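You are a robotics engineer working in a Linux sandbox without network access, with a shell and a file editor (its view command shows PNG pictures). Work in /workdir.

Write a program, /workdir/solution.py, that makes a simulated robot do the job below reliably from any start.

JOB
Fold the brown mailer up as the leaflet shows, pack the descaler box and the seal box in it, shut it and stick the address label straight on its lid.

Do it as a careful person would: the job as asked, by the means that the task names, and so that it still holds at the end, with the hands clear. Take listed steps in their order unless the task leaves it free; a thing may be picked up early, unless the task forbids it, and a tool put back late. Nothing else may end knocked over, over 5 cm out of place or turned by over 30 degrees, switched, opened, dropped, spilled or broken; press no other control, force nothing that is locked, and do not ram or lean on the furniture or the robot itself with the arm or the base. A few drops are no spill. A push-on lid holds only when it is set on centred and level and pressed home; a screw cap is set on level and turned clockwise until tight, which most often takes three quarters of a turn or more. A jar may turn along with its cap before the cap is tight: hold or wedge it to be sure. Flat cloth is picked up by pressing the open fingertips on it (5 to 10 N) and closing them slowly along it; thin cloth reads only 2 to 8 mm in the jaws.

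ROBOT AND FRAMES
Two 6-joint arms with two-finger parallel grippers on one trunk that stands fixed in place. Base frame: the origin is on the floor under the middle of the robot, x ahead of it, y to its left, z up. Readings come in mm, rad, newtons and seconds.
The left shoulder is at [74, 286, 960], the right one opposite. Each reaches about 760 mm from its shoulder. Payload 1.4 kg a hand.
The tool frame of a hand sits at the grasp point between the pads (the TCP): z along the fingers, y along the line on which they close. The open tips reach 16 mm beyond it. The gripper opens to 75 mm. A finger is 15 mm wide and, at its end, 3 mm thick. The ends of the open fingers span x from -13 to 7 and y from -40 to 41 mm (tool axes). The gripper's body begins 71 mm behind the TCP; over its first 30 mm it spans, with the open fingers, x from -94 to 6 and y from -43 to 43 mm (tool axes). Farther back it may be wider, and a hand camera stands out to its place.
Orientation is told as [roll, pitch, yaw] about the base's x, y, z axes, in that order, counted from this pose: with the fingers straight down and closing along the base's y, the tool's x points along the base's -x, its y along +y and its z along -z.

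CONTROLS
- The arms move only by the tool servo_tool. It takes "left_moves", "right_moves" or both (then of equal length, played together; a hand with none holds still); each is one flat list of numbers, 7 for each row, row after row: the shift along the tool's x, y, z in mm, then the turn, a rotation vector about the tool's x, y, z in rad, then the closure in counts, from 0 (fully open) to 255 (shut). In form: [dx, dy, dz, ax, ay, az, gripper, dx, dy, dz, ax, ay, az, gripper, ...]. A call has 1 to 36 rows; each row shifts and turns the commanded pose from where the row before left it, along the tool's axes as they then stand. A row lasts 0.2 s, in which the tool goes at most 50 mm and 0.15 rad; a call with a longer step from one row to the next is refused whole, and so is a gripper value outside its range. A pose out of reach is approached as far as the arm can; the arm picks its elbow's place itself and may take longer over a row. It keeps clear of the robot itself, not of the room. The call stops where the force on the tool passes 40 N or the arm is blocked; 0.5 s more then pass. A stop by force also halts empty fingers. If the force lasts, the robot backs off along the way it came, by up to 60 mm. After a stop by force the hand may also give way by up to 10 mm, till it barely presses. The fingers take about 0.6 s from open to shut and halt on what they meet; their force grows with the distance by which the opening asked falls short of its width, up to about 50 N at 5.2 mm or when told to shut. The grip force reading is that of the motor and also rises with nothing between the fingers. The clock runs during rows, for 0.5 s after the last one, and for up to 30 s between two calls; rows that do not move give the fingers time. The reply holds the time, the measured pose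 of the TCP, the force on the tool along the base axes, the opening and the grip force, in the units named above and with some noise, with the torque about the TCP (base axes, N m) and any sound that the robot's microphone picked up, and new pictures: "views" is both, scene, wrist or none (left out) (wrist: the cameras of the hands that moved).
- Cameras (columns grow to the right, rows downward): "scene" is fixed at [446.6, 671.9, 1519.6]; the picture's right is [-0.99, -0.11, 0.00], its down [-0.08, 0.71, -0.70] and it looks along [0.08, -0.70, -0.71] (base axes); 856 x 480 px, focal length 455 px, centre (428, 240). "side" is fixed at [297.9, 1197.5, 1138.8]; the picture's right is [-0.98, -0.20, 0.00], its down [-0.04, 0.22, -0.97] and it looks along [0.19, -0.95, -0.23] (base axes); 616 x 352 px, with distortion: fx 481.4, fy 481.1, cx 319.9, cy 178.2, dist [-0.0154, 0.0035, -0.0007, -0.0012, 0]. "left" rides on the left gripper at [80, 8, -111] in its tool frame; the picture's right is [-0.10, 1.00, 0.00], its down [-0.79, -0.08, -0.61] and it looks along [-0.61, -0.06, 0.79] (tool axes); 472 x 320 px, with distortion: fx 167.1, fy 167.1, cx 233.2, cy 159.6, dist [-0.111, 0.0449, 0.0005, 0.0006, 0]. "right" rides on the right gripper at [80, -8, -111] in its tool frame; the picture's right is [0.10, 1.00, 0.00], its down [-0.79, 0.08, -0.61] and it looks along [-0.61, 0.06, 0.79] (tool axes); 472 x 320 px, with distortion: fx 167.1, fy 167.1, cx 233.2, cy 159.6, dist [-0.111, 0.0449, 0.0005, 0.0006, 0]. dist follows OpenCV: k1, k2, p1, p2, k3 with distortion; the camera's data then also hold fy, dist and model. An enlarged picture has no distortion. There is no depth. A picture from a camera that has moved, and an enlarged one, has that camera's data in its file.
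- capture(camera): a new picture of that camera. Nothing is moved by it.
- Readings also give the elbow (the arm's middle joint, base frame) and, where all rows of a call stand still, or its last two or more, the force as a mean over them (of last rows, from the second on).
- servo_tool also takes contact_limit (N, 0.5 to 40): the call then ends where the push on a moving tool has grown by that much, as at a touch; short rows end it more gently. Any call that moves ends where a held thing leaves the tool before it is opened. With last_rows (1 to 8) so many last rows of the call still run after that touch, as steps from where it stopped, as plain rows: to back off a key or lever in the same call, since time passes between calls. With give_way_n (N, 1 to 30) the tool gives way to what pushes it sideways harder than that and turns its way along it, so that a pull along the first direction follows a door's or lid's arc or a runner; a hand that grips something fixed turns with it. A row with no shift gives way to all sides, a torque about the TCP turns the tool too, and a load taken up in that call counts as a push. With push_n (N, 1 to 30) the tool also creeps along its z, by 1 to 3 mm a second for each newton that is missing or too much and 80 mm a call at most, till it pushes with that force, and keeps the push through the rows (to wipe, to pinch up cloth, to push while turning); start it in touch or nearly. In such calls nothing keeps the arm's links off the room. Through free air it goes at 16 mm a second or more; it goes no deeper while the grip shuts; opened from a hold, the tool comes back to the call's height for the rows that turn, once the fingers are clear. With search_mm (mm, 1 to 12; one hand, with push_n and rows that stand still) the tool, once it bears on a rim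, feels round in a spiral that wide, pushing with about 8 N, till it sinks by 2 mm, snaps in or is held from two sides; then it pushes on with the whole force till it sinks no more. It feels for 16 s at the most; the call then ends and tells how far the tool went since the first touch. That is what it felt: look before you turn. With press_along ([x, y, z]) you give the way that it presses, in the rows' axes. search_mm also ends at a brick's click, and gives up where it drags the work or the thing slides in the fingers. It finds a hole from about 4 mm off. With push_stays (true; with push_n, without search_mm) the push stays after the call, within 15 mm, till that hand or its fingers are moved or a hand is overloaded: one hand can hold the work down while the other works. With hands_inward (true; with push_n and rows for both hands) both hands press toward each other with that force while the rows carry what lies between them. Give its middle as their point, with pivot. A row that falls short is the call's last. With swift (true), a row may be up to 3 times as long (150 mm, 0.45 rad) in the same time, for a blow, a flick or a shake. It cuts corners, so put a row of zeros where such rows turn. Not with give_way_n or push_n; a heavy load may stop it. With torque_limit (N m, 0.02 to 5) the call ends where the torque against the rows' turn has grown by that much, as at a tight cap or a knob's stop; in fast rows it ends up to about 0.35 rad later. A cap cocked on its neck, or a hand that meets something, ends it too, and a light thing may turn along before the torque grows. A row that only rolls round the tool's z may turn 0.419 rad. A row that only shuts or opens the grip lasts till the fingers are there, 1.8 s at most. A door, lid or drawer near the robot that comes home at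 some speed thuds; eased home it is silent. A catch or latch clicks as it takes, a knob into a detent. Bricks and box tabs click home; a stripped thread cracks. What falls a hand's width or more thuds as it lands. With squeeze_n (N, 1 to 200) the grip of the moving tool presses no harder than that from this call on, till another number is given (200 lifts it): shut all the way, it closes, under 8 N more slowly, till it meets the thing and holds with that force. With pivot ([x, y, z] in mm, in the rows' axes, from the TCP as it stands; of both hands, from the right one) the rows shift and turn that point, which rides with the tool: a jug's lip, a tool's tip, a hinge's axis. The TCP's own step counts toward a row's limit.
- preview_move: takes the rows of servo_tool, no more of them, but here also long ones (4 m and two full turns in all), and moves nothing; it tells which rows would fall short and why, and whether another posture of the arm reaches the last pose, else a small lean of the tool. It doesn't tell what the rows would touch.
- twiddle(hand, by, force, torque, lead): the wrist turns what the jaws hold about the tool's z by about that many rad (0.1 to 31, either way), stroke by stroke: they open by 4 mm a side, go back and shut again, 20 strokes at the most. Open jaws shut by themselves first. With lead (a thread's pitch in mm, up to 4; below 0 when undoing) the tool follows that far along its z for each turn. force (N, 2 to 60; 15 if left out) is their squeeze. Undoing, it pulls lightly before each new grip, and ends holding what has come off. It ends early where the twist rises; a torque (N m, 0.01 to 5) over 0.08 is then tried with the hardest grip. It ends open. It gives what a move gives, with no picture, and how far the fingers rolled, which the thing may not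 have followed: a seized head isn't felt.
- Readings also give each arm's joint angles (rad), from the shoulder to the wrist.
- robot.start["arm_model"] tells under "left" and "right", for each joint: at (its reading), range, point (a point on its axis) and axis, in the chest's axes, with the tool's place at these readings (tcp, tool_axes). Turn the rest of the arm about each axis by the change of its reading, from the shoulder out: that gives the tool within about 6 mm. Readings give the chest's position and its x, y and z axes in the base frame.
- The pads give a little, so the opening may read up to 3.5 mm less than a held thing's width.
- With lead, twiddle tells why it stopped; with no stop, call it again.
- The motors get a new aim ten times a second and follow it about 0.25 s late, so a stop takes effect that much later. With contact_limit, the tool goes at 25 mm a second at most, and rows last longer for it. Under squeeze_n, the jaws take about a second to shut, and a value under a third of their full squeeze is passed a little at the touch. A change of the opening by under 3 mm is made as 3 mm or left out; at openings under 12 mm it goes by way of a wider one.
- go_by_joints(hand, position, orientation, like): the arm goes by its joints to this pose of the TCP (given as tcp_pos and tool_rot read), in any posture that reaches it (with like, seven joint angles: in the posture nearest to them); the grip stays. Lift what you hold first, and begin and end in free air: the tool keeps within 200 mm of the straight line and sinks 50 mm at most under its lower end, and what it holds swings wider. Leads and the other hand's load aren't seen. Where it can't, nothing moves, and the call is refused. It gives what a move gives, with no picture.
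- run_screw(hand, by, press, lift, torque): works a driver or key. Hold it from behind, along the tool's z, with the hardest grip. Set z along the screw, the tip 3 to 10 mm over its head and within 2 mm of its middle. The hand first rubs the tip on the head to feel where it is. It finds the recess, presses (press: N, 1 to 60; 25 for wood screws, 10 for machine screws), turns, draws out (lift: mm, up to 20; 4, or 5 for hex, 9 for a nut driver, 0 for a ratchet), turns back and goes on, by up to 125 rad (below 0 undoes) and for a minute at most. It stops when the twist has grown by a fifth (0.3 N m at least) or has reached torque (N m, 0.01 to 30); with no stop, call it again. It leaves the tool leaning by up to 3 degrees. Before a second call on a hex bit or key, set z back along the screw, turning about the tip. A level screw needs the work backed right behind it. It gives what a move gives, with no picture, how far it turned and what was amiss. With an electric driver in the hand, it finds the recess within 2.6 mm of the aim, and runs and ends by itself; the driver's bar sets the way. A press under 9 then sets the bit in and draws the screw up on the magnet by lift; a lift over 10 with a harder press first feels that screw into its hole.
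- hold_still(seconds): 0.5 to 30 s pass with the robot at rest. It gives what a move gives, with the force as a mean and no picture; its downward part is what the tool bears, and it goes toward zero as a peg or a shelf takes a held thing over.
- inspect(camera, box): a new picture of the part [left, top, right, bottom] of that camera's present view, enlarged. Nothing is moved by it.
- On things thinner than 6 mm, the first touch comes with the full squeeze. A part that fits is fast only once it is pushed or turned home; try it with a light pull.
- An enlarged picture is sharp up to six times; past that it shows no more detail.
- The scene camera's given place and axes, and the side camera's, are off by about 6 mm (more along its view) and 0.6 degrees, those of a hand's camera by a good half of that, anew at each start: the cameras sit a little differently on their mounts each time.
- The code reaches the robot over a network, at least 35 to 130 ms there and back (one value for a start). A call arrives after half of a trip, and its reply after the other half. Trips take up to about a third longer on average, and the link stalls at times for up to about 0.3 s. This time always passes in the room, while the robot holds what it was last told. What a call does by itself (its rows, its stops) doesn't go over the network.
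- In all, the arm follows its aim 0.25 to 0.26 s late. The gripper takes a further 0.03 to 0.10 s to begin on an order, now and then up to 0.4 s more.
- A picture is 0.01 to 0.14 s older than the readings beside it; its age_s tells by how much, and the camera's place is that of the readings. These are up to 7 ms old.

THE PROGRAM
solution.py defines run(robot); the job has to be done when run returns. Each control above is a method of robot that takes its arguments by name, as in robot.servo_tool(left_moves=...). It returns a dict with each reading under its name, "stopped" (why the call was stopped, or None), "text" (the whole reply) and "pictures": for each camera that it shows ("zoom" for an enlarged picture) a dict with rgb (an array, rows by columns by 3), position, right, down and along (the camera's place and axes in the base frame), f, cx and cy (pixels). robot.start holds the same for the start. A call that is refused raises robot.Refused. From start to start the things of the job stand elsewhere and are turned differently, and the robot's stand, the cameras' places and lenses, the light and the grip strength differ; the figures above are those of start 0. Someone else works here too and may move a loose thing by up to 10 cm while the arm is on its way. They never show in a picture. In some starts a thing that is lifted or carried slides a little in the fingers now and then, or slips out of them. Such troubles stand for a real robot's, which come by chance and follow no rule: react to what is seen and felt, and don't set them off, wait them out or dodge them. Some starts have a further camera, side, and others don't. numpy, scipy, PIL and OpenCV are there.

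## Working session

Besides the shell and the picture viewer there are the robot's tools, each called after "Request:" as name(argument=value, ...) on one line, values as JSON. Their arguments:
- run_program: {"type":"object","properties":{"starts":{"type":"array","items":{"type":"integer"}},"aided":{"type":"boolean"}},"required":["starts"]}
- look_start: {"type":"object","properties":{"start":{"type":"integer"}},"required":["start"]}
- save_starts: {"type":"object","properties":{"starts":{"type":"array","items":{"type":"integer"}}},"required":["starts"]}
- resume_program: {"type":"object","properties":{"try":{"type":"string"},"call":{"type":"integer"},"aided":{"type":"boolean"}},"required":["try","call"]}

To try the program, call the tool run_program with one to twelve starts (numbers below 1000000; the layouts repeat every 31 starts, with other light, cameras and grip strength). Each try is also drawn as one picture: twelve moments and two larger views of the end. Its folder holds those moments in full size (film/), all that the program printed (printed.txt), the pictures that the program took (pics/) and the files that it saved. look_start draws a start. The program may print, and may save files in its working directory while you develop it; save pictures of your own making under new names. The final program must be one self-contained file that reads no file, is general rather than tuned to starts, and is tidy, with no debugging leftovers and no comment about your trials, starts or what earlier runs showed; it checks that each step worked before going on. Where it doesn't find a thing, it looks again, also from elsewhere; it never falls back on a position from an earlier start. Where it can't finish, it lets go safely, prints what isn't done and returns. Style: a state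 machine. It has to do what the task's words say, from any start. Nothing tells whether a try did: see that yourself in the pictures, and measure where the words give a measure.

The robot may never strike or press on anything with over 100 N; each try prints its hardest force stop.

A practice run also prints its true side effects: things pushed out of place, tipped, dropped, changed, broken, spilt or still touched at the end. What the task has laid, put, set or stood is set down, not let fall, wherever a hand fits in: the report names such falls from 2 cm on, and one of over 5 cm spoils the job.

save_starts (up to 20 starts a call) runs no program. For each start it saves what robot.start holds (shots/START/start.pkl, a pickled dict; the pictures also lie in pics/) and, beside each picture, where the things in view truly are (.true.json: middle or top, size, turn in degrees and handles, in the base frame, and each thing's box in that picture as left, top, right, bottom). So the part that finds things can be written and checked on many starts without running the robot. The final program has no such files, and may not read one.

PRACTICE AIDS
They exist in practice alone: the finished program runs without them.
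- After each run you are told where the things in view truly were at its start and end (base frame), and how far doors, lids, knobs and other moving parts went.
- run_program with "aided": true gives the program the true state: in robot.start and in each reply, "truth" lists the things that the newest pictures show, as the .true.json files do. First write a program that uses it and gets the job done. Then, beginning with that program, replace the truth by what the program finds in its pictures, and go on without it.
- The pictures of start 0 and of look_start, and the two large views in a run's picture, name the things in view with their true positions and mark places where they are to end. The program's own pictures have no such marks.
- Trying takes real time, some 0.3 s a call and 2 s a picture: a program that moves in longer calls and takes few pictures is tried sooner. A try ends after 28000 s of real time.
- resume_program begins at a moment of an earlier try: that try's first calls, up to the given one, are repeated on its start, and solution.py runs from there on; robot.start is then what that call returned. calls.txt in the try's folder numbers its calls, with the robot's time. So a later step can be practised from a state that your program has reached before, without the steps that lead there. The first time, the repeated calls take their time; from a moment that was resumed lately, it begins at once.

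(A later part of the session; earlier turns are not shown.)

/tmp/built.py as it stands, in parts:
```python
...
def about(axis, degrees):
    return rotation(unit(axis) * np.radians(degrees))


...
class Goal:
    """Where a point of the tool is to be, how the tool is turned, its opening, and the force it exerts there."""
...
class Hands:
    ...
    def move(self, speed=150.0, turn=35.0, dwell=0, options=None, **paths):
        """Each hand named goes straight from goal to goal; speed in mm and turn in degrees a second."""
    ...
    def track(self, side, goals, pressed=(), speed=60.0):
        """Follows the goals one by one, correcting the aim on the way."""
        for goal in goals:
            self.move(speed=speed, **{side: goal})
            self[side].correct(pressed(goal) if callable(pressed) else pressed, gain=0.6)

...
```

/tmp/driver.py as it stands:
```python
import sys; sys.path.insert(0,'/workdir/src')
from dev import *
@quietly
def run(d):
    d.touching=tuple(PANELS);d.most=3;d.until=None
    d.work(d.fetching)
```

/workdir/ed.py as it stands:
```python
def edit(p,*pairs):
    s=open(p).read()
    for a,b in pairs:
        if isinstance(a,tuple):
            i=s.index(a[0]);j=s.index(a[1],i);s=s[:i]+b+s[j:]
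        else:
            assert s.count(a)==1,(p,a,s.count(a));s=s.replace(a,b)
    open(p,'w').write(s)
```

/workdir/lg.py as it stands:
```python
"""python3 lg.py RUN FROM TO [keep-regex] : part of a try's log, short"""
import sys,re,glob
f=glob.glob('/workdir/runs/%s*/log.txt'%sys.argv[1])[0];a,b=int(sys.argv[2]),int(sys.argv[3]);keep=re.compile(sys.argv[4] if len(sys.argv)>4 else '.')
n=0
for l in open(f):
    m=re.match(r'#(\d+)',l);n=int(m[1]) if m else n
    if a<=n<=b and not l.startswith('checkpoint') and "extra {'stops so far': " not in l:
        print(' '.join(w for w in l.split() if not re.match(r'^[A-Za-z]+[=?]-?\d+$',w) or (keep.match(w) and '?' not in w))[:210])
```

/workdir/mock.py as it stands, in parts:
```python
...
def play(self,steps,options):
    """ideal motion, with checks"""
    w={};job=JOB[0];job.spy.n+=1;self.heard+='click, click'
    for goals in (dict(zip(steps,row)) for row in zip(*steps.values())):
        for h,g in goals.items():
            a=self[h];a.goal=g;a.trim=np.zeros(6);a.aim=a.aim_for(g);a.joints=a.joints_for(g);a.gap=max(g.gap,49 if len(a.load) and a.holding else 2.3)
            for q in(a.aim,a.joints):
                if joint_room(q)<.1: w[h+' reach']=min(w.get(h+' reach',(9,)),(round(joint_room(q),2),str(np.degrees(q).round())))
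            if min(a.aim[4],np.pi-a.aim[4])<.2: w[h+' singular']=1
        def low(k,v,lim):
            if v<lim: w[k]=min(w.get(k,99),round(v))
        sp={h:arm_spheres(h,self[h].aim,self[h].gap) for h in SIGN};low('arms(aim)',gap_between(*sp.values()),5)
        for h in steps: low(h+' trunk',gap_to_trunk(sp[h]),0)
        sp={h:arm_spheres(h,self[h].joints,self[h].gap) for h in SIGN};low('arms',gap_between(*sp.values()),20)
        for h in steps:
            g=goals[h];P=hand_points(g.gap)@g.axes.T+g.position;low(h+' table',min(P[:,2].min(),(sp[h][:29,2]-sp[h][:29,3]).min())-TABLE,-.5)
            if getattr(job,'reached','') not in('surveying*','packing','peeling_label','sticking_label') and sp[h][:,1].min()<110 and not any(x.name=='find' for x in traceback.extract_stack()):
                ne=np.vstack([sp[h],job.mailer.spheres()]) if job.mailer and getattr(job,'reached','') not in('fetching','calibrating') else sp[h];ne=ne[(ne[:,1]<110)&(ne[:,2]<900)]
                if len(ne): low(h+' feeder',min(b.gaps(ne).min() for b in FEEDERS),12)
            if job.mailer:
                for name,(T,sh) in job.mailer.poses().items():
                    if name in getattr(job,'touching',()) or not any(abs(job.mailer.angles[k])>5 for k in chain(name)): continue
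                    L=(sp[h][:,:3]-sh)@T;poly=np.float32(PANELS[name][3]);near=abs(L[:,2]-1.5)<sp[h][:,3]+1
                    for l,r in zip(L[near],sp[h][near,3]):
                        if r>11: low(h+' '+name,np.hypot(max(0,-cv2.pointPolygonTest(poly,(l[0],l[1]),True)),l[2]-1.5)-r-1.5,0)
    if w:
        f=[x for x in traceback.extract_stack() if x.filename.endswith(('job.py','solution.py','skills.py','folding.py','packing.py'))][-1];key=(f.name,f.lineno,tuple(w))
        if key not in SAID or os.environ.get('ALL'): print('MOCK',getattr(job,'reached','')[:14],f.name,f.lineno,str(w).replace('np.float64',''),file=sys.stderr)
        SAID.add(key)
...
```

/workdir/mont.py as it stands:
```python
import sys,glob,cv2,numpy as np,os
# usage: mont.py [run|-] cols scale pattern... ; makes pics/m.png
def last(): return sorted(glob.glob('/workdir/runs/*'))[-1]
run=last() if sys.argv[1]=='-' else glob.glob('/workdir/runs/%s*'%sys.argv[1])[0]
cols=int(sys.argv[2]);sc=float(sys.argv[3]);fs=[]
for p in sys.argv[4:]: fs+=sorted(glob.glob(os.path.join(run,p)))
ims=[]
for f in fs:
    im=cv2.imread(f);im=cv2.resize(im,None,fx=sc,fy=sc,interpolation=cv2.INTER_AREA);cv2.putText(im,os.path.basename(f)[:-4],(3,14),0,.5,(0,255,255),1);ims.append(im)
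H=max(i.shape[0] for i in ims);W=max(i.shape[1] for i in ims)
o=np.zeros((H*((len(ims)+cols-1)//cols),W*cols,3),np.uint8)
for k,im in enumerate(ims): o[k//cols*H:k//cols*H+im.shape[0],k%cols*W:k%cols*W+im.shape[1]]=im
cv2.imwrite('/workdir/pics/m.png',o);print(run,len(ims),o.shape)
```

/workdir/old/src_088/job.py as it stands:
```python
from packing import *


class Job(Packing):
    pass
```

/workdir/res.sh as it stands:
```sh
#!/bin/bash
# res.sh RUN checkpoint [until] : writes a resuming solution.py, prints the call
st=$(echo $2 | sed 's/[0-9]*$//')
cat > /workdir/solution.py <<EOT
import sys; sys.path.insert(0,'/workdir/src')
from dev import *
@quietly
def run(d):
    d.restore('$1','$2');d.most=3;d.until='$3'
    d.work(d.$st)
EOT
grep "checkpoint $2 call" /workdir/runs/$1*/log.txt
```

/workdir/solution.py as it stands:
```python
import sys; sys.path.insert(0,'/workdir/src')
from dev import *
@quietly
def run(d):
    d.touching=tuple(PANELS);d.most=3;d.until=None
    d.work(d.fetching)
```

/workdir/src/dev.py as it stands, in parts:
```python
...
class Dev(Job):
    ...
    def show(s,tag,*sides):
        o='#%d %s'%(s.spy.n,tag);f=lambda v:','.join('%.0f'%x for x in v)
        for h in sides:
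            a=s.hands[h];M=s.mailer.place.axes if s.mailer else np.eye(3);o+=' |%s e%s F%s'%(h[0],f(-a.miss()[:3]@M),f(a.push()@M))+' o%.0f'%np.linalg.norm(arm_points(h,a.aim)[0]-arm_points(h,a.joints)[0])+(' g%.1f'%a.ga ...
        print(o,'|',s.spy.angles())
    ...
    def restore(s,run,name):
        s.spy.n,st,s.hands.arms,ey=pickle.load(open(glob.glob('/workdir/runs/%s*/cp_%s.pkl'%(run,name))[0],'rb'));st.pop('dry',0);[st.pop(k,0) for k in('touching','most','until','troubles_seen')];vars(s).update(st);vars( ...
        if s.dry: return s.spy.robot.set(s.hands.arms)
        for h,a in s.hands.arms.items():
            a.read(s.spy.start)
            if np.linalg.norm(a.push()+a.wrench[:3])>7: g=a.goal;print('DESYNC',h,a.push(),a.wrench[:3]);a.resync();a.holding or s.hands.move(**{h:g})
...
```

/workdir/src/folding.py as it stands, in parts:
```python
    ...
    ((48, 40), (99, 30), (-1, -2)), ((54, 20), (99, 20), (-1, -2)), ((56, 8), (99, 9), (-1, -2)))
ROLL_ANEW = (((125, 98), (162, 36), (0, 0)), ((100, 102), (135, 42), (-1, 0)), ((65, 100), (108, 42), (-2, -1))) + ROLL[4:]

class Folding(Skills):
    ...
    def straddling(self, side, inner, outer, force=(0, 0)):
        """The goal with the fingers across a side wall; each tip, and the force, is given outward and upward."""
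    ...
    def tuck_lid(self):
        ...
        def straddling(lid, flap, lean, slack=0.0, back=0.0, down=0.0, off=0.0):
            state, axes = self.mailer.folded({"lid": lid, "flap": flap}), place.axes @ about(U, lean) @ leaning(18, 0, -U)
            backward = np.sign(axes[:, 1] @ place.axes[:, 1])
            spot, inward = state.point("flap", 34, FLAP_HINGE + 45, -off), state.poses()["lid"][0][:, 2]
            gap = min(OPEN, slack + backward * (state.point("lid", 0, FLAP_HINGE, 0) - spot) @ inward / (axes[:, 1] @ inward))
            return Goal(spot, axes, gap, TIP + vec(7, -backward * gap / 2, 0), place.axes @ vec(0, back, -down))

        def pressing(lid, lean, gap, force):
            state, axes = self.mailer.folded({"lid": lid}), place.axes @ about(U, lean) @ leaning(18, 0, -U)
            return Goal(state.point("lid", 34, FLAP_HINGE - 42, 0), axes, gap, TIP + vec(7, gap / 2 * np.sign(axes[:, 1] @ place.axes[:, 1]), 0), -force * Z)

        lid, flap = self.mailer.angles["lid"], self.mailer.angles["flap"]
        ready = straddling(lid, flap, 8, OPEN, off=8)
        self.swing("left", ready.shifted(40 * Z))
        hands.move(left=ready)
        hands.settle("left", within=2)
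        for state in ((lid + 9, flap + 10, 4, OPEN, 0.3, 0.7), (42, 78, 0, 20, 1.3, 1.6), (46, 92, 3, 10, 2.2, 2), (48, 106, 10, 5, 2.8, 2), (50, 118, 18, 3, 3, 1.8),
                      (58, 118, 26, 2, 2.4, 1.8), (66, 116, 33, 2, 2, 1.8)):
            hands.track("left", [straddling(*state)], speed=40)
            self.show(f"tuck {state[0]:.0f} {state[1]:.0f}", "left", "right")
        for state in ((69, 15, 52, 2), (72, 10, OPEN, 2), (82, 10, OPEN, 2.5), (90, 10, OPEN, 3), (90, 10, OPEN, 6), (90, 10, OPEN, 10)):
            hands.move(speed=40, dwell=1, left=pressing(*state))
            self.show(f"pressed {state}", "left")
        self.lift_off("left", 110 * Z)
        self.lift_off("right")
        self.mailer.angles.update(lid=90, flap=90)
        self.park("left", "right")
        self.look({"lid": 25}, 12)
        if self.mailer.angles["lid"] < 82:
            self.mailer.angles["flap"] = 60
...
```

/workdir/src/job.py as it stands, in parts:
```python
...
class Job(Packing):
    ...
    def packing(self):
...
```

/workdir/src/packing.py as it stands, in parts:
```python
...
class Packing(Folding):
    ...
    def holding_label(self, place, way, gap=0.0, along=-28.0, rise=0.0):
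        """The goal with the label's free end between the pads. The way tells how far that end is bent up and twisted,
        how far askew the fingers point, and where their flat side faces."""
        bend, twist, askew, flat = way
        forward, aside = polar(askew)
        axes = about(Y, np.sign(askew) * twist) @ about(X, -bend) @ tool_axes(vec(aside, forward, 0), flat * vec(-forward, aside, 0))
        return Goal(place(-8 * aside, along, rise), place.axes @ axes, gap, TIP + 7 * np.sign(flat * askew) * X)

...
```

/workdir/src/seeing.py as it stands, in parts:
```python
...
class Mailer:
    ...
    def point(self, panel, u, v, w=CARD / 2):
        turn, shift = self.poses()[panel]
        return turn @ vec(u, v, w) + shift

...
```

```bash
cd /workdir && for r in runs/092_start{4,7} runs/095_start{12,20} runs/105_*; do echo $r | cut -c6-; awk '/MARK peeling_label/{f=1} f' $r/log.txt | grep -E 'plan|close|on lid|laid|pinned|astride|extra' | sed 's/| [0-9]*,[0-9]*,[0-9]* y\(-*[0-9]*\).*/y\1/; s/np.float64//g' | cut -c1-150; done
```

```text
092_start4
#827    close 0.90 1.00 [ 566.9 -146.   827. ] -83.8 true [561.0, -149.0, 827.0] -84.0
#828 plan (11.483333333333334, 'right', (20, 0, -10, -1), (50, 0, -10, -1), 0)
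#833 astride |r e-0,1,-1 F0,1,0 o3 y-88
#851 laid |r e-0,2,2 F-0,1,-0 o8 y-88
#855 pinned |r e0,1,1 F-0,1,-0 o7 |l e-3,-3,0 F1,0,-7 o19 y-88
#866    on lid 0.89 1.00 askew -1.3 [368.  184.5 804.5] -89.2 true [365.0, 183.0, 804.0] -89.0
#896    on lid 0.90 1.00 askew -1.4 [367.4 184.7 804.5] -89.3 true [365.0, 183.0, 804.0] -89.0
092_start7
#906    close 0.91 0.99 [ 468.9 -340.4  827. ] 118.9 true [469.0, -329.0, 827.0] 120.0
#907 plan (8.479166666666666, 'right', (35, 12, -80, -1), (40, 12, -80, -1), 0)
#914 astride |r e-1,-1,0 F1,-0,0 o10 y-87
#931 laid |r e0,2,3 F-1,1,-1 o2 y-87
#936 pinned |r e0,2,3 F-1,1,-1 o2 |l e0,-1,4 F1,-0,-9 o16 y-87
#947    on lid 0.84 1.00 askew 1.6 [360.  182.2 804.5] -85.3 true [348.0, 191.0, 804.0] -84.0
#978    on lid 0.85 1.00 askew 1.4 [360.  182.1 804.5] -85.4 true [348.0, 191.0, 804.0] -84.0
095_start12
#757    close 0.92 1.00 [ 700.8 -116.8  827. ] -61.4 true [708.0, -118.0, 827.0] -62.0
#758 plan (11.483333333333334, 'right', (20, 0, -10, -1), (50, 0, -10, -1), 0)
#768 astride |r e-0,0,0 F1,-4,1 o4 y-87
#786 laid |r e-1,2,6 F-0,0,-1 o6 y-87
#791 pinned |r e-0,1,5 F-0,1,-1 o6 |l e-2,-5,0 F2,1,-8 o22 y-87
#802    on lid 0.90 1.00 askew -0.6 [369.5 184.9 804.5] -87.6 true [379.0, 184.0, 804.0] -88.0
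#834    on lid 0.90 1.00 askew -0.7 [369.3 184.4 804.5] -87.7 true [379.0, 184.0, 804.0] -88.0
095_start20
#786    close 0.91 1.00 [507.4 -99.1 827. ] -35.8 true [514.0, -102.0, 827.0] -36.0
#787 plan (10.283333333333333, 'right', (20, 12, 70, 1), (50, 0, 70, 1), 180)
#792 astride |r e0,1,-1 F0,1,-0 o1 y-86
#807 laid |r e-3,-5,-0 F0,0,0 o5 y-86
#814 pinned |r e-3,-5,-0 F0,0,0 o5 |l e-0,-7,-1 F0,0,-5 o18 y-86
#825    on lid 0.90 1.00 askew -3.2 [373.8 187.2 804.5] -88.3 true [383.0, 185.0, 804.0] 91.0
#858    on lid 0.90 1.00 askew -3.2 [373.6 187.  804.5] -88.3 true [383.0, 185.0, 804.0] 91.0
105_start13
#802    close 0.89 0.96 [ 408.6 -234.1  827. ] -7.9 true [400.0, -232.0, 827.0] -8.0
#803 plan (8.875, 'right', (20, 24, 60, 1), (40, 0, 60, 1), 180)
#811 astride |r e-1,-1,-0 F0,0,-0 o1 y-87
#827 laid |r e-2,-2,1 F0,-0,0 o2 y-87
#836 pinned |r e-1,-1,2 F0,-0,-0 o2 |l e0,-2,0 F-0,0,-6 o13 y-87
#847    on lid 0.89 1.00 askew -8.2 [353.1 187.4 804.5] -95.2 true [342.0, 190.0, 804.0] 85.0
#882    on lid 0.88 1.00 askew -8.0 [353.9 188.4 804.5] -95.0 true [343.0, 190.0, 804.0] 85.0
105_start15
#805    close 0.88 0.99 [ 315.1 -408.   827. ] 162.8 true [311.0, -404.0, 827.0] 162.0
#806 plan ((11.619775109413382), 'left', (20, 0, -20, 1), (40, 0, -20, 1), 0)
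#813 astride |l e0,1,1 F-6,-1,2 o6 y-87
#828 laid |l e-1,1,0 F1,-0,1 o2 y-87
#833 pinned |l e-0,0,0 F0,1,0 o2 |r e-1,-1,1 F-1,0,-6 o50 y-87
#844    on lid 0.87 1.00 askew -0.5 [364.3 175.7 804.5] -87.1 true [365.0, 177.0, 804.0] -87.0
#877    on lid 0.88 1.00 askew -0.5 [363.9 175.8 804.5] -87.1 true [364.0, 177.0, 804.0] -87.0
105_start16
#749    close 0.92 0.99 [ 328.4 -337.5  827. ] 106.2 true [327.0, -337.0, 827.0] 106.0
#750 plan (8.1, 'left', (20, 24, -90, -1), (30, 24, -90, -1), 180)
#755 astride |l e0,0,-0 F3,0,-1 o4 y-90
#771 laid |l e-0,0,1 F1,0,-1 o2 y-90
#778 pinned |l e-0,0,1 F1,0,-1 o2 |r e-0,-0,1 F-0,1,-8 o40 y-90
#789    on lid 0.89 1.00 askew -3.7 [358.1 196.4 804.5] -93.4 true [357.0, 193.0, 804.0] 86.0
#822    on lid 0.89 1.00 askew -3.7 [357.6 196.4 804.5] -93.3 true [357.0, 193.0, 804.0] 86.0
105_start2
#1062    close 0.91 1.00 [503.1 -86.9 827. ] -39.0 true [498.0, -93.0, 827.0] -39.0
#1063 plan (11.545833333333334, 'right', (35, 0, 40, 1), (40, 0, 40, 1), 180)
#1072 astride |r e-0,-3,1 F-5,3,-4 o3 y-131
#1088 laid |r e-0,-10,9 F0,1,-2 o20 y-130
#1097 pinned |r e0,-6,-3 F1,1,-0 o9 |l e-1,5,6 F-0,1,-14 o53 y-130
#1108    on lid 0.65 0.46 askew -5.2 [447.4 207.8 804.5] -136.2 true [440.0, 193.0, 852.0] 51.0
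#1144    on lid 0.51 0.50 askew -10.4 [387.6 255.9 804.5] -141.4 true [386.0, 240.0, 852.0] 42.0
105_start21
#830    close 0.89 1.00 [585.4 -96.5 827. ] 23.6 true [579.0, -89.0, 827.0] 24.0
#831 plan (10.65, 'right', (20, 0, 60, 1), (50, 0, 60, 1), 180)
#838 astride |r e-0,-1,-3 F0,-0,0 o4 y-87
#856 laid |r e-2,-3,2 F0,0,1 o2 y-87
#864 pinned |r e-2,-3,3 F0,0,1 o2 |l e2,-3,-1 F-0,0,-5 o12 y-87
#875    on lid 0.89 1.00 askew 0.3 [361.9 189.9 804.5] -87.2 true [351.0, 197.0, 804.0] 93.0
#911    on lid 0.88 1.00 askew 0.4 [362.2 190.2 804.5] -87.2 true [351.0, 197.0, 804.0] 93.0
105_start30
#747    close 0.91 0.96 [ 497.4 -103.4  827. ] -35.5 true [496.0, -101.0, 827.0] -35.0
#748 plan ((9.34818845464695), 'right', (20, 12, 70, 1), (50, 0, 70, 1), 180)
#753 astride |r e0,1,-1 F0,2,-1 o3 y-85
#769 laid |r e-1,-0,1 F-0,0,0 o5 y-85
#775 pinned |r e-1,-0,1 F-0,0,0 o5 |l e0,-2,-0 F0,1,-7 o24 y-85
#786    on lid 0.91 1.00 askew -4.2 [367.1 185.9 804.5] -89.5 true [362.0, 188.0, 804.0] 91.0
#819    on lid 0.91 1.00 askew -4.1 [366.6 185.7 804.5] -89.4 true [362.0, 188.0, 804.0] 91.0
```

```bash
cd /workdir && python3 - <<'EOF'
from ed import edit
edit('src/folding.py',
('''            return Goal(state.point("lid", 34, FLAP_HINGE - 42, 0), axes''','''            return Goal(state.point("lid", 34, FLAP_HINGE - 52, 0), axes'''),
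(('''        for state in ((lid + 9, flap + 10, 4, OPEN, 0.3, 0.7)''','''            hands.move(speed=40, dwell=1, left=pressing(*state))'''),
'''        for angle, *rest in ((29, flap + 10, 4, OPEN, 0.3, 0.7), *TUCK):
            hands.track("left", [straddling(max(angle, lid + 2), *rest)], speed=40)
            self.show(f"tuck {angle:.0f} {rest[0]:.0f}", "left", "right")
        for state in ((73, 22, 57, 4.5), (75, 6, 57, 4.5), (78, 3, OPEN, 4.5), (90, 3, OPEN, 5), (90, 3, OPEN, 10)):
'''),
('''ROLL_ANEW =''','''TUCK = (  # the lid's and the flap's angle, the fingers' lean and slack, and the force backward and downward
    (42, 78, 0, 20, 1.3, 1.6), (46, 92, 3, 10, 2.2, 2), (48, 106, 10, 5, 2.8, 2), (50, 118, 18, 3, 3, 1.8),
    (58, 118, 26, 2, 2.4, 2.2), (66, 120, 33, 2, 2, 2.6), (72, 124, 36, 2, 1.5, 3))
ROLL_ANEW ='''))
edit('src/packing.py',
('''about(Y, np.sign(askew) * twist) @ about(X, -bend) @ tool_axes''','''about(X, -bend) @ about(Y, np.sign(askew) * twist) @ tool_axes'''))
EOF
sed -n '/def tuck_lid/,/def crease_flap/p' src/folding.py | tail -24; cp /tmp/driver.py solution.py; python3 mock.py 2 2>&1 | grep -E 'tuck|label|done'; ./res.sh 105_start2 shutting2 peeling_label
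```

```text
            state, axes = self.mailer.folded({"lid": lid}), place.axes @ about(U, lean) @ leaning(18, 0, -U)
            return Goal(state.point("lid", 34, FLAP_HINGE - 52, 0), axes, gap, TIP + vec(7, gap / 2 * np.sign(axes[:, 1] @ place.axes[:, 1]), 0), -force * Z)

        lid, flap = self.mailer.angles["lid"], self.mailer.angles["flap"]
        ready = straddling(lid, flap, 8, OPEN, off=8)
        self.swing("left", ready.shifted(40 * Z))
        hands.move(left=ready)
        hands.settle("left", within=2)
        for angle, *rest in ((29, flap + 10, 4, OPEN, 0.3, 0.7), *TUCK):
            hands.track("left", [straddling(max(angle, lid + 2), *rest)], speed=40)
            self.show(f"tuck {angle:.0f} {rest[0]:.0f}", "left", "right")
        for state in ((73, 22, 57, 4.5), (75, 6, 57, 4.5), (78, 3, OPEN, 4.5), (90, 3, OPEN, 5), (90, 3, OPEN, 10)):
            hands.move(speed=40, dwell=1, left=pressing(*state))
            self.show(f"pressed {state}", "left")
        self.lift_off("left", 110 * Z)
        self.lift_off("right")
        self.mailer.angles.update(lid=90, flap=90)
        self.park("left", "right")
        self.look({"lid": 25}, 12)
        if self.mailer.angles["lid"] < 82:
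            self.mailer.angles["flap"] = 60
            self.look({"lid": 15, "flap": 25})

    def crease_flap(self, side):
mock done []
/workdir/runs/105_start2/log.txt:checkpoint shutting2 call 740
/workdir/runs/105_start21/log.txt:checkpoint shutting2 call 801
```

```bash
cd /workdir && sed -i "s#glob.glob('/workdir/runs/%s\*/cp_%s.pkl'%(run,name))\[0\]#sorted(glob.glob('/workdir/runs/%s*/cp_%s.pkl'%(run,name)),key=len)[0]#" src/dev.py && sed -i "s#f=glob.glob('/workdir/runs/%s\*/log.txt'%sys.argv\[1\])\[0\]#f=sorted(glob.glob('/workdir/runs/%s*/log.txt'%sys.argv[1]),key=len)[0]#" lg.py && sed -i "s#glob.glob('/workdir/runs/%s\*'%sys.argv\[1\])\[0\]#sorted(glob.glob('/workdir/runs/%s*'%sys.argv[1]),key=len)[0]#" mont.py && sed -i 's#runs/$1\*/log.txt#runs/$1/log.txt#' res.sh && grep -c 'key=len' src/dev.py lg.py mont.py
```

```text
src/dev.py:1
lg.py:1
mont.py:1
```

Request:
resume_program(try="105_start2", call=740, aided=true)

```text
start 2: the program ran to its end; ended at 1159 s after 31 calls; force stops 0; side effects: none; picture: runs/106_start2/film.png
truly, at the start (base frame, mm): brown mailer middle [388.0, 266.0, 741.0], turned -88.0 degrees; descaler box middle [382.0, -234.0, 762.0], turned -39.0 degrees; brown mailer inside top [392.0, 267.0, 743.0], turned -88.0 degrees; seal box middle [436.0, -169.0, 761.0], turned -39.0 degrees; address label middle [498.0, -93.0, 827.0], turned -39.0 degrees; brown mailer front wall middle [295.0, 263.0, 741.0], turned to 0.0 degrees (shut 90.0, open 0.0); brown mailer right front ear middle [301.0, 140.0, 741.0], turned to -0.0 degrees (shut 90.0, open 0.0); brown mailer right outer wall middle [393.0, 136.0, 741.0], turned to 0.0 degrees (shut 90.0, open 0.0); brown mailer right wall top middle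 [394.0, 102.0, 741.0], turned to 0.0 degrees (shut 90.0, open 0.0); brown mailer back wall middle [481.0, 270.0, 741.0], turned to -0.0 degrees (shut 90.0, open 0.0); brown mailer right inner wall middle [396.0, 67.0, 741.0], turned to 0.0 degrees (shut 90.0, open 0.0); brown mailer right back ear middle [484.0, 148.0, 741.0], turned to 0.0 degrees (shut 90.0, open 0.0); brown mailer left front ear middle [291.0, 385.0, 741.0], turned to -0.0 degrees (shut 90.0, open 0.0); brown mailer left outer wall middle [383.0, 396.0, 741.0], turned to 0.0 degrees (shut 90.0, open 0.0); brown mailer left wall top middle [381.0, 431.0, 741.0], turned to 0.0 degrees (shut 90.0, open 0.0); brown mailer left back ear middle [474.0, 392.0, 741.0], turned to 0.0 degrees (shut 90.0, open 0.0)
truly, at the end (base frame, mm): brown mailer middle [375.0, 195.0, 741.0], turned -85.0 degrees; descaler box middle [369.0, 224.0, 753.0], turned 6.0 degrees; brown mailer inside top [379.0, 196.0, 743.0], turned -85.0 degrees; seal box middle [373.0, 161.0, 752.0], turned 6.0 degrees; address label middle [498.0, -93.0, 827.0], turned -39.0 degrees
truly, parts that move: brown mailer front wall turns from 90 (shut) to 0 (open) degrees: 0 at the start, 0 to 137 on the way, 89.2 at the end; brown mailer right front ear turns from 90 (shut) to 0 (open) degrees: -0 at the start, -4.1 to 153.4 on the way, 89.5 at the end; brown mailer right outer wall turns from 90 (shut) to 0 (open) degrees: 0 at the start, 0 to 90.4 on the way, 89.6 at the end; brown mailer right wall top turns from 90 (shut) to 0 (open) degrees: 0 at the start, 0 to 88.8 on the way, 83.8 at the end; brown mailer back wall turns from 90 (shut) to 0 (open) degrees: -0 at the start, -0 to 162.5 on the way, 91.2 at the end; brown mailer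 right inner wall turns from 90 (shut) to 0 (open) degrees: 0 at the start, 0 to 110.3 on the way, 95.5 at the end; brown mailer right back ear turns from 90 (shut) to 0 (open) degrees: 0 at the start, -78.8 to 148.9 on the way, 89.6 at the end; brown mailer left front ear turns from 90 (shut) to 0 (open) degrees: -0 at the start, -4.1 to 148.2 on the way, 89.5 at the end
reached
peeling_label
```

```bash
cd /workdir && python3 lg.py 106 700 900 'LID|TF|F=' | sed 's/|r e[^|]*//' | head -40; ./res.sh 105_start2 shutting3 peeling_label
```

```text
#740 MARK shutting t1101 | 373,196,741 y-84
#744 backstop | 373,196,741 y-84 F=89 LID=19
#750 tuck 29 60 |l e-0,6,2 F0,-0,-1 o3 | 373,196,741 y-84 F=89 LID=24 TF=63
#751 tuck 42 78 |l e-1,5,4 F1,1,-4 o5 | 373,196,741 y-84 F=89 LID=37 TF=81
#752 tuck 46 92 |l e0,3,-1 F0,1,-2 o8 | 377,197,741 y-83 F=89 LID=45 TF=90
#753 tuck 48 106 |l e-1,1,1 F0,2,-3 o10 | 377,197,741 y-83 F=89 LID=47 TF=101
#754 tuck 50 118 |l e-1,-1,0 F0,3,-2 o11 | 378,197,741 y-83 F=89 LID=50 TF=109
#755 tuck 58 118 |l e-0,-0,1 F1,2,-4 o2 | 378,197,741 y-83 F=89 LID=57 TF=111
#756 tuck 66 120 |l e-0,-2,0 F1,3,-4 o6 | 378,197,741 y-83 F=89 LID=65 TF=111
#757 extra {'stopped in row 2 (left hand)': 'the held thing left the tool; the commanded pose is now the measured one'}
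#761 tuck 72 124 |l e-1,-2,1 F1,4,-6 o7 | 379,197,741 y-84 F=89 LID=71 TF=113
#762 pressed (73, 22, 57, 4.5) |l e0,3,-0 F-0,-1,-4 o26 | 377,196,742 y-84 F=88 LID=73 TF=102
#763 pressed (75, 6, 57, 4.5) |l e0,1,-5 F0,-1,-2 o15 | 376,196,741 y-84 F=88 LID=78 TF=98
#764 pressed (78, 3, 75.0, 4.5) |l e-1,4,-4 F0,-1,-3 o17 | 375,195,741 y-85 F=88 LID=80 TF=97
#765 pressed (90, 3, 75.0, 5) |l e-1,4,-2 F0,-1,-4 o20 | 375,195,741 y-85 F=89 LID=91 TF=88
#766 pressed (90, 3, 75.0, 10) |l e-1,5,-2 F0,-1,-8 o38 | 375,195,741 y-85 F=89 LID=91 TF=88
#771 seen q0.80 [379.2 200. ] -84.5 lid=97~56 | 375,195,741 y-85
#771 MARK shutting t1159 | 375,195,741 y-85
#771 MARK peeling_label t1159 | 375,195,741 y-85
checkpoint shutting3 call 775
```

Request:
resume_program(try="105_start2", call=775, aided=true)

```text
start 2: the program ran to its end; ended at 1211 s after 26 calls; force stops 0; side effects: none; picture: runs/107_start2/film.png
truly, at the start (base frame, mm): brown mailer middle [388.0, 266.0, 741.0], turned -88.0 degrees; descaler box middle [382.0, -234.0, 762.0], turned -39.0 degrees; brown mailer inside top [392.0, 267.0, 743.0], turned -88.0 degrees; seal box middle [436.0, -169.0, 761.0], turned -39.0 degrees; address label middle [498.0, -93.0, 827.0], turned -39.0 degrees; brown mailer front wall middle [295.0, 263.0, 741.0], turned to 0.0 degrees (shut 90.0, open 0.0); brown mailer right front ear middle [301.0, 140.0, 741.0], turned to -0.0 degrees (shut 90.0, open 0.0); brown mailer right outer wall middle [393.0, 136.0, 741.0], turned to 0.0 degrees (shut 90.0, open 0.0); brown mailer right wall top middle [394.0, 102.0, 741.0], turned to 0.0 degrees (shut 90.0, open 0.0); brown mailer back wall middle [481.0, 270.0, 741.0], turned to -0.0 degrees (shut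 90.0, open 0.0); brown mailer right inner wall middle [396.0, 67.0, 741.0], turned to 0.0 degrees (shut 90.0, open 0.0); brown mailer right back ear middle [484.0, 148.0, 741.0], turned to 0.0 degrees (shut 90.0, open 0.0); brown mailer left front ear middle [291.0, 385.0, 741.0], turned to -0.0 degrees (shut 90.0, open 0.0); brown mailer left outer wall middle [383.0, 396.0, 741.0], turned to 0.0 degrees (shut 90.0, open 0.0); brown mailer left wall top middle [381.0, 431.0, 741.0], turned to 0.0 degrees (shut 90.0, open 0.0); brown mailer left back ear middle [474.0, 392.0, 741.0], turned to 0.0 degrees (shut 90.0, open 0.0)
truly, at the end (base frame, mm): seal box middle [370.0, 159.0, 752.0], turned 3.0 degrees; address label middle [498.0, -93.0, 827.0], turned -39.0 degrees
truly, parts that move: brown mailer front wall turns from 90 (shut) to 0 (open) degrees: 0 at the start, 0 to 90.7 on the way, 89.2 at the end; brown mailer right front ear turns from 90 (shut) to 0 (open) degrees: -0 at the start, -0 to -0 on the way, -0 at the end; brown mailer right outer wall turns from 90 (shut) to 0 (open) degrees: 0 at the start, 0 to 0 on the way, 0 at the end; brown mailer right wall top turns from 90 (shut) to 0 (open) degrees: 0 at the start, 0 to 83.8 on the way, 83.8 at the end; brown mailer back wall turns from 90 (shut) to 0 (open) degrees: -0 at the start, -0 to 91.2 on the way, 90.8 at the end; brown mailer right inner wall turns from 90 (shut) to 0 (open) degrees: 0 at the start, 0 to 95.5 on the way, 95.5 at the end; brown mailer right back ear turns from 90 (shut) to 0 (open) degrees: 0 at the start, 0 to 0 on the way, 0 at the end; brown mailer left front ear turns from 90 (shut) to 0 (open) degrees: -0 at the start, -0 to -0 on the way, -0 at the end
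reached
peeling_label
```

```bash
cd /workdir && python3 lg.py 107 700 900 'LID|TF|F=' | sed 's/|r e[^|]*//' | head -24
```

```text
#775 MARK shutting t1161 | 372,194,741 y-85
#780 backstop | 372,194,741 y-85 F=90 LID=51 TF=57
#784 tuck 29 70 |l e0,-4,-4 F-0,0,0 o5 | 373,194,741 y-85 F=90 LID=54 TF=67
#785 tuck 42 78 |l e1,3,-3 F-0,1,1 o9 | 376,194,741 y-84 F=90 LID=56 TF=74
#786 tuck 46 92 |l e-0,4,0 F-0,2,-1 o13 | 376,195,741 y-85 F=90 LID=58 TF=84
#787 tuck 48 106 |l e-3,-0,0 F0,2,-1 o17 | 379,197,741 y-87 F=90 LID=59 TF=93
#788 tuck 50 118 |l e-4,-4,-3 F1,3,-0 o21 | 380,197,741 y-87 F=90 LID=61 TF=102
#789 tuck 58 118 |l e-4,-2,-1 F1,2,-1 o14 | 380,197,741 y-87 F=90 LID=62 TF=103
#790 tuck 66 120 |l e-2,-3,1 F1,4,-4 o8 | 380,197,741 y-87 F=90 LID=68 TF=105
#791 tuck 72 124 |l e-0,-1,2 F1,4,-6 o4 | 380,197,741 y-87 F=90 LID=72 TF=113
#792 pressed (73, 22, 57, 4.5) |l e2,1,-0 F1,0,-5 o20 | 375,195,741 y-87 F=87 LID=74 TF=100
#793 pressed (75, 6, 57, 4.5) |l e2,0,-4 F0,-1,-2 o10 | 375,195,741 y-87 F=88 LID=79 TF=97
#794 pressed (78, 3, 75.0, 4.5) |l e3,2,-3 F1,-1,-3 o12 | 374,194,741 y-88 F=88 LID=80 TF=97
#795 pressed (90, 3, 75.0, 5) |l e3,3,-1 F1,-0,-4 o15 | 374,194,741 y-88 F=89 LID=91 TF=88
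#796 pressed (90, 3, 75.0, 10) |l e3,3,-2 F1,-0,-9 o32 | 374,194,741 y-88 F=89 LID=91 TF=88
#801 seen q1.00 [378.1 198.8] -87.6 lid=99~25 | 374,194,741 y-88
#801 MARK shutting t1211 | 374,194,741 y-88
#801 MARK peeling_label t1211 | 374,194,741 y-88
```

```bash
cd /workdir && ls && wc -l src/*.py && cat res.sh && cat /tmp/driver.py && ls runs | tail -20
```

```text
build.py
ed.py
fit.py
layouts.json
lg.py
mock.py
mont.py
old
pics
plot.py
rect.py
res.sh
runs
scan.py
shots
solution.py
src
start0
state_a.pkl
state_b.pkl
t_vis.py
tips.py
truepose.json
   354 src/arms.py
   253 src/cameras.py
    96 src/dev.py
   596 src/folding.py
    81 src/geometry.py
   262 src/job.py
    71 src/mailer.py
   360 src/packing.py
   242 src/seeing.py
   300 src/skills.py
  2615 total
#!/bin/bash
# res.sh RUN checkpoint [until] : writes a resuming solution.py, prints the call
st=$(echo $2 | sed 's/[0-9]*$//')
cat > /workdir/solution.py <<EOT
import sys; sys.path.insert(0,'/workdir/src')
from dev import *
@quietly
def run(d):
    d.restore('$1','$2');d.most=3;d.until='$3'
    d.work(d.$st)
EOT
grep "checkpoint $2 call" /workdir/runs/$1/log.txt
import sys; sys.path.insert(0,'/workdir/src')
from dev import *
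@quietly
def run(d):
    d.touching=tuple(PANELS);d.most=3;d.until=None
    d.work(d.fetching)
095_start27
095_start3
096_start3
097_start3
098_start3
099_start26
100_start26
101_start27
102_start11
102_start14
103_start14
104_start14
105_start13
105_start15
105_start16
105_start2
105_start21
105_start30
106_start2
107_start2
```

```bash
cd /workdir && cat src/job.py
```

```text
from packing import *

# ---------------------------------------------------------------- the state machine

MOST_VISITS, MOST_TROUBLES = 16, 4
MOST_ASKEW = 6.0


class Job(Packing):
    """Each state looks at how things stand, does its step if that is still to do, and names the state that follows.
    After trouble the hands let go, the mailer is looked over, and the same state is entered anew."""

    def work(self, state):
        troubled, visits, troubles = False, Counter(), Counter()
        while state and visits[state] < MOST_VISITS and troubles[state] < MOST_TROUBLES:
            visits[state] += 1
            try:
                if troubled:
                    self.recover()
                self.mark(state.__name__)
                state, troubled = state(), False
            except (Trouble, ValueError, self.hands.robot.Refused) as trouble:
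                print(f"Trouble in {state.__name__.replace('_', ' ')}: {trouble}")
                self.note_trouble()
                troubles[state] += 1
                troubled = True
        if state:
            print(f"Not done: {state.__name__.replace('_', ' ')}, and the steps after it")
        self.leave()

    def recover(self):
        self.clear_hands()
        if not self.at_work:
            self.find_blank()
        if self.calibrated:
            self.look(drift=30, least=0)
            self.lookout("left", self.mailer.place(0, 0, 30), 340)
            self.look(dict.fromkeys(self.at_work, 40), 20, least=0)
            self.look(dict.fromkeys(self.at_work, 12), least=0.25)
            self.park("left")

    def leave(self):
        for step in (self.clear_hands, self.put_back):
            try:
                step()
            except (Trouble, self.hands.robot.Refused) as trouble:
                print(f"Not done: taking the hands clear ({trouble})")

    def fetching(self):
        self.find_blank()
        if self.lies_at(TURNING_SPOT, 30):
            return self.calibrating
        self.slide_blank(TURNING_SPOT)
        return self.fetching

    def calibrating(self):
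        if not self.lies_at(TURNING_SPOT, 45):
            return self.fetching
        self.calibrate()
        return self.placing

    def placing(self):
        self.at_work, yaw = (), self.mailer.place.yaw
        if abs(yaw - WALL_SPOT.yaw) < 9:
            if self.lies_at(WALL_SPOT, 35):
                return self.raising_back
            self.park("right")
            self.slide_blank(WALL_SPOT)
        elif not self.lies_at(TURNING_SPOT, 60):
            self.park("right")
            self.slide_blank(TURNING_SPOT)
        elif yaw < -60:
            self.turn_blank(-48, vec(-205, 57, 0), -V)
        else:
            s = np.sign(WALL_SPOT.yaw - yaw)
            self.turn_blank(WALL_SPOT.yaw, vec(s * 83, 265, 0), -s * U)
        self.look(drift=20)
        return self.placing

    def raising_back(self):
        self.at_work, angles = ("back", "lid", "flap"), self.mailer.angles
        if angles["back"] > 80:
            return self.raising_front
        if not self.lies_at(WALL_SPOT, 45):
            self.slide_blank(WALL_SPOT)
            self.look(drift=20)
        self.raise_back_wall()
        return self.raising_back

    def raising_front(self):
        self.at_work = "front", "back", "lid"
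        if self.mailer.angles["front"] > 62:
            self.park("right")
            return self.folding_right_ears
        if self.mailer.angles["front"] < 33:
            self.wedge_front_wall()
            self.lift_front_wall()
        if self.mailer.angles["front"] < 33:
            raise Trouble("the front wall was not lifted")
        self.overfold_front_wall()
        return self.raising_front

    def folding_right_ears(self):
        self.at_work = "front", "back", "right back ear", "right front ear"
        self.hold_front(-62, 0.43)
        self.carry(Frame(385, 285, -86))
        self.fold_ears("right")
        return self.raising_right_side

    def raising_right_side(self):
        self.at_work = "right outer", "right rim", "right inner"
        if self.mailer.angles["right outer"] > 32:
            return self.rolling_right_side
        self.hold_front(-62, 0.43)
        self.carry(Frame(400, 335, -86))
        if not self.ears_are_in("right"):
            return self.folding_right_ears
        self.raise_side("right", ROLLING_SPOT)
        return self.raising_right_side if self.mailer.angles["right outer"] > 32 else self.folding_right_ears

    def rolling_right_side(self):
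        self.hold_front(-62, 0.43)
        self.carry(ROLLING_SPOT)
        self.roll_side("right")
        return self.folding_left_ears

    def folding_left_ears(self):
        self.at_work = "lid", "left back ear", "left front ear"
        self.hold_side("right")
        self.carry(LEFT_SIDE_SPOT)
        self.fold_ears("left")
        return self.raising_left_side

    def raising_left_side(self):
        self.at_work = "left outer", "left rim", "left inner"
        if self.mailer.angles["left outer"] > 32:
            return self.rolling_left_side
        self.hold_side("right")
        self.carry(LEFT_SIDE_SPOT)
        if not self.ears_are_in("left"):
            return self.folding_left_ears
        self.raise_side("left")
        return self.raising_left_side if self.mailer.angles["left outer"] > 32 else self.folding_left_ears

    def rolling_left_side(self):
        self.hold_side("right")
        self.carry(LEFT_SIDE_SPOT)
        self.roll_side("left")
        return self.placing_for_packing

    def placing_for_packing(self):
        self.at_work = ("lid",)
        self.hold_side("left")
        self.park("right")
        self.carry(Frame(430, 172, -55), 2)
        self.clear_hands()
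        self.look({"lid": 8})
        return self.surveying

    def surveying(self):
        self.find_label()
        self.find(SEALS)
        return self.packing

    def packing(self):
        left_out = [carton for carton in (DESCALER, SEALS) if carton.name not in self.packed]
        if not left_out:
            return self.placing_for_wings
        if not self.hands["right"].loaded and not any(self.fetch(carton) for carton in left_out):
            raise Trouble(f"the {left_out[0].name} lies out of reach")
        if self.hands["right"].loaded:
            self.put()
        return self.packing

    def placing_for_wings(self):
        self.park("right")
        self.look({"lid": 8})
        self.hold_side("left")
        self.carry(Frame(415, 225, -56), 2)
        return self.folding_left_wing

    def folding_left_wing(self):
        self.at_work = "lid", "left wing"
        if self.mailer.angles["left wing"] > 72:
            return self.folding_right_wing
        self.hold_side("right")
        self.carry(self.mailer.place, 10)
        self.fold_wing("left")
        return self.folding_left_wing

    def folding_right_wing(self):
        self.at_work = "lid", "right wing"
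        if self.mailer.angles["right wing"] > 72:
            return self.folding_flap
        self.hold_front(-48, 1.15)
        self.park("right")
        self.carry(Frame(402, 165, -88))
        self.fold_wing("right")
        return self.folding_right_wing

    def folding_flap(self):
        self.at_work = "lid", "flap"
        if self.mailer.angles["flap"] > 40:
            return self.placing_for_lid
        self.hold_front(-48, 1.15)
        self.carry(Frame(380, 156, -90), within=6)
        self.crease_flap("right")
        return self.folding_flap

    def placing_for_lid(self):
        self.park("right")
        self.hold_front(-48, 1.15)
        self.carry(Frame(380, 202, -84), 2)
        self.release()
        self.look({"lid": 10, "flap": 15})
        return self.shutting

    def shutting(self):
        if self.mailer.angles["lid"] > 82:
            return self.peeling_label
        if self.mailer.angles["lid"] < 20:
            self.lean_lid()
        else:
            self.tuck_lid()
        return self.shutting

    def peeling_label(self):
        self.at_work = ("lid",)
        self.find_label()
        self.park("left", "right")
        self.peel()
        return self.sticking_label

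    def sticking_label(self):
        side = self.label_plan[0]
        if self.label_is_on_feeder():
            self.hands[side].unload()
            return self.peeling_label
        if self.hands[side].loaded:
            self.stick()
        return self.pressing_label

    def pressing_label(self):
        place = self.label_on_lid()
        if place is None:
            return self.peeling_label
        self.dab(place)
        return self.checking

    def checking(self):
        place = self.label_on_lid()
        self.park("left", "right")
        self.look({"lid": 15})
        if self.mailer.angles["lid"] < 80:
            print("Not done: the lid has come open again")
        if place is None or abs(wrap(place.yaw - self.mailer.place.yaw, 180)) > MOST_ASKEW:
            print("Not done: the label does not lie straight on the lid")


def run(robot):
    job = Job(robot)
    job.work(job.fetching)
```

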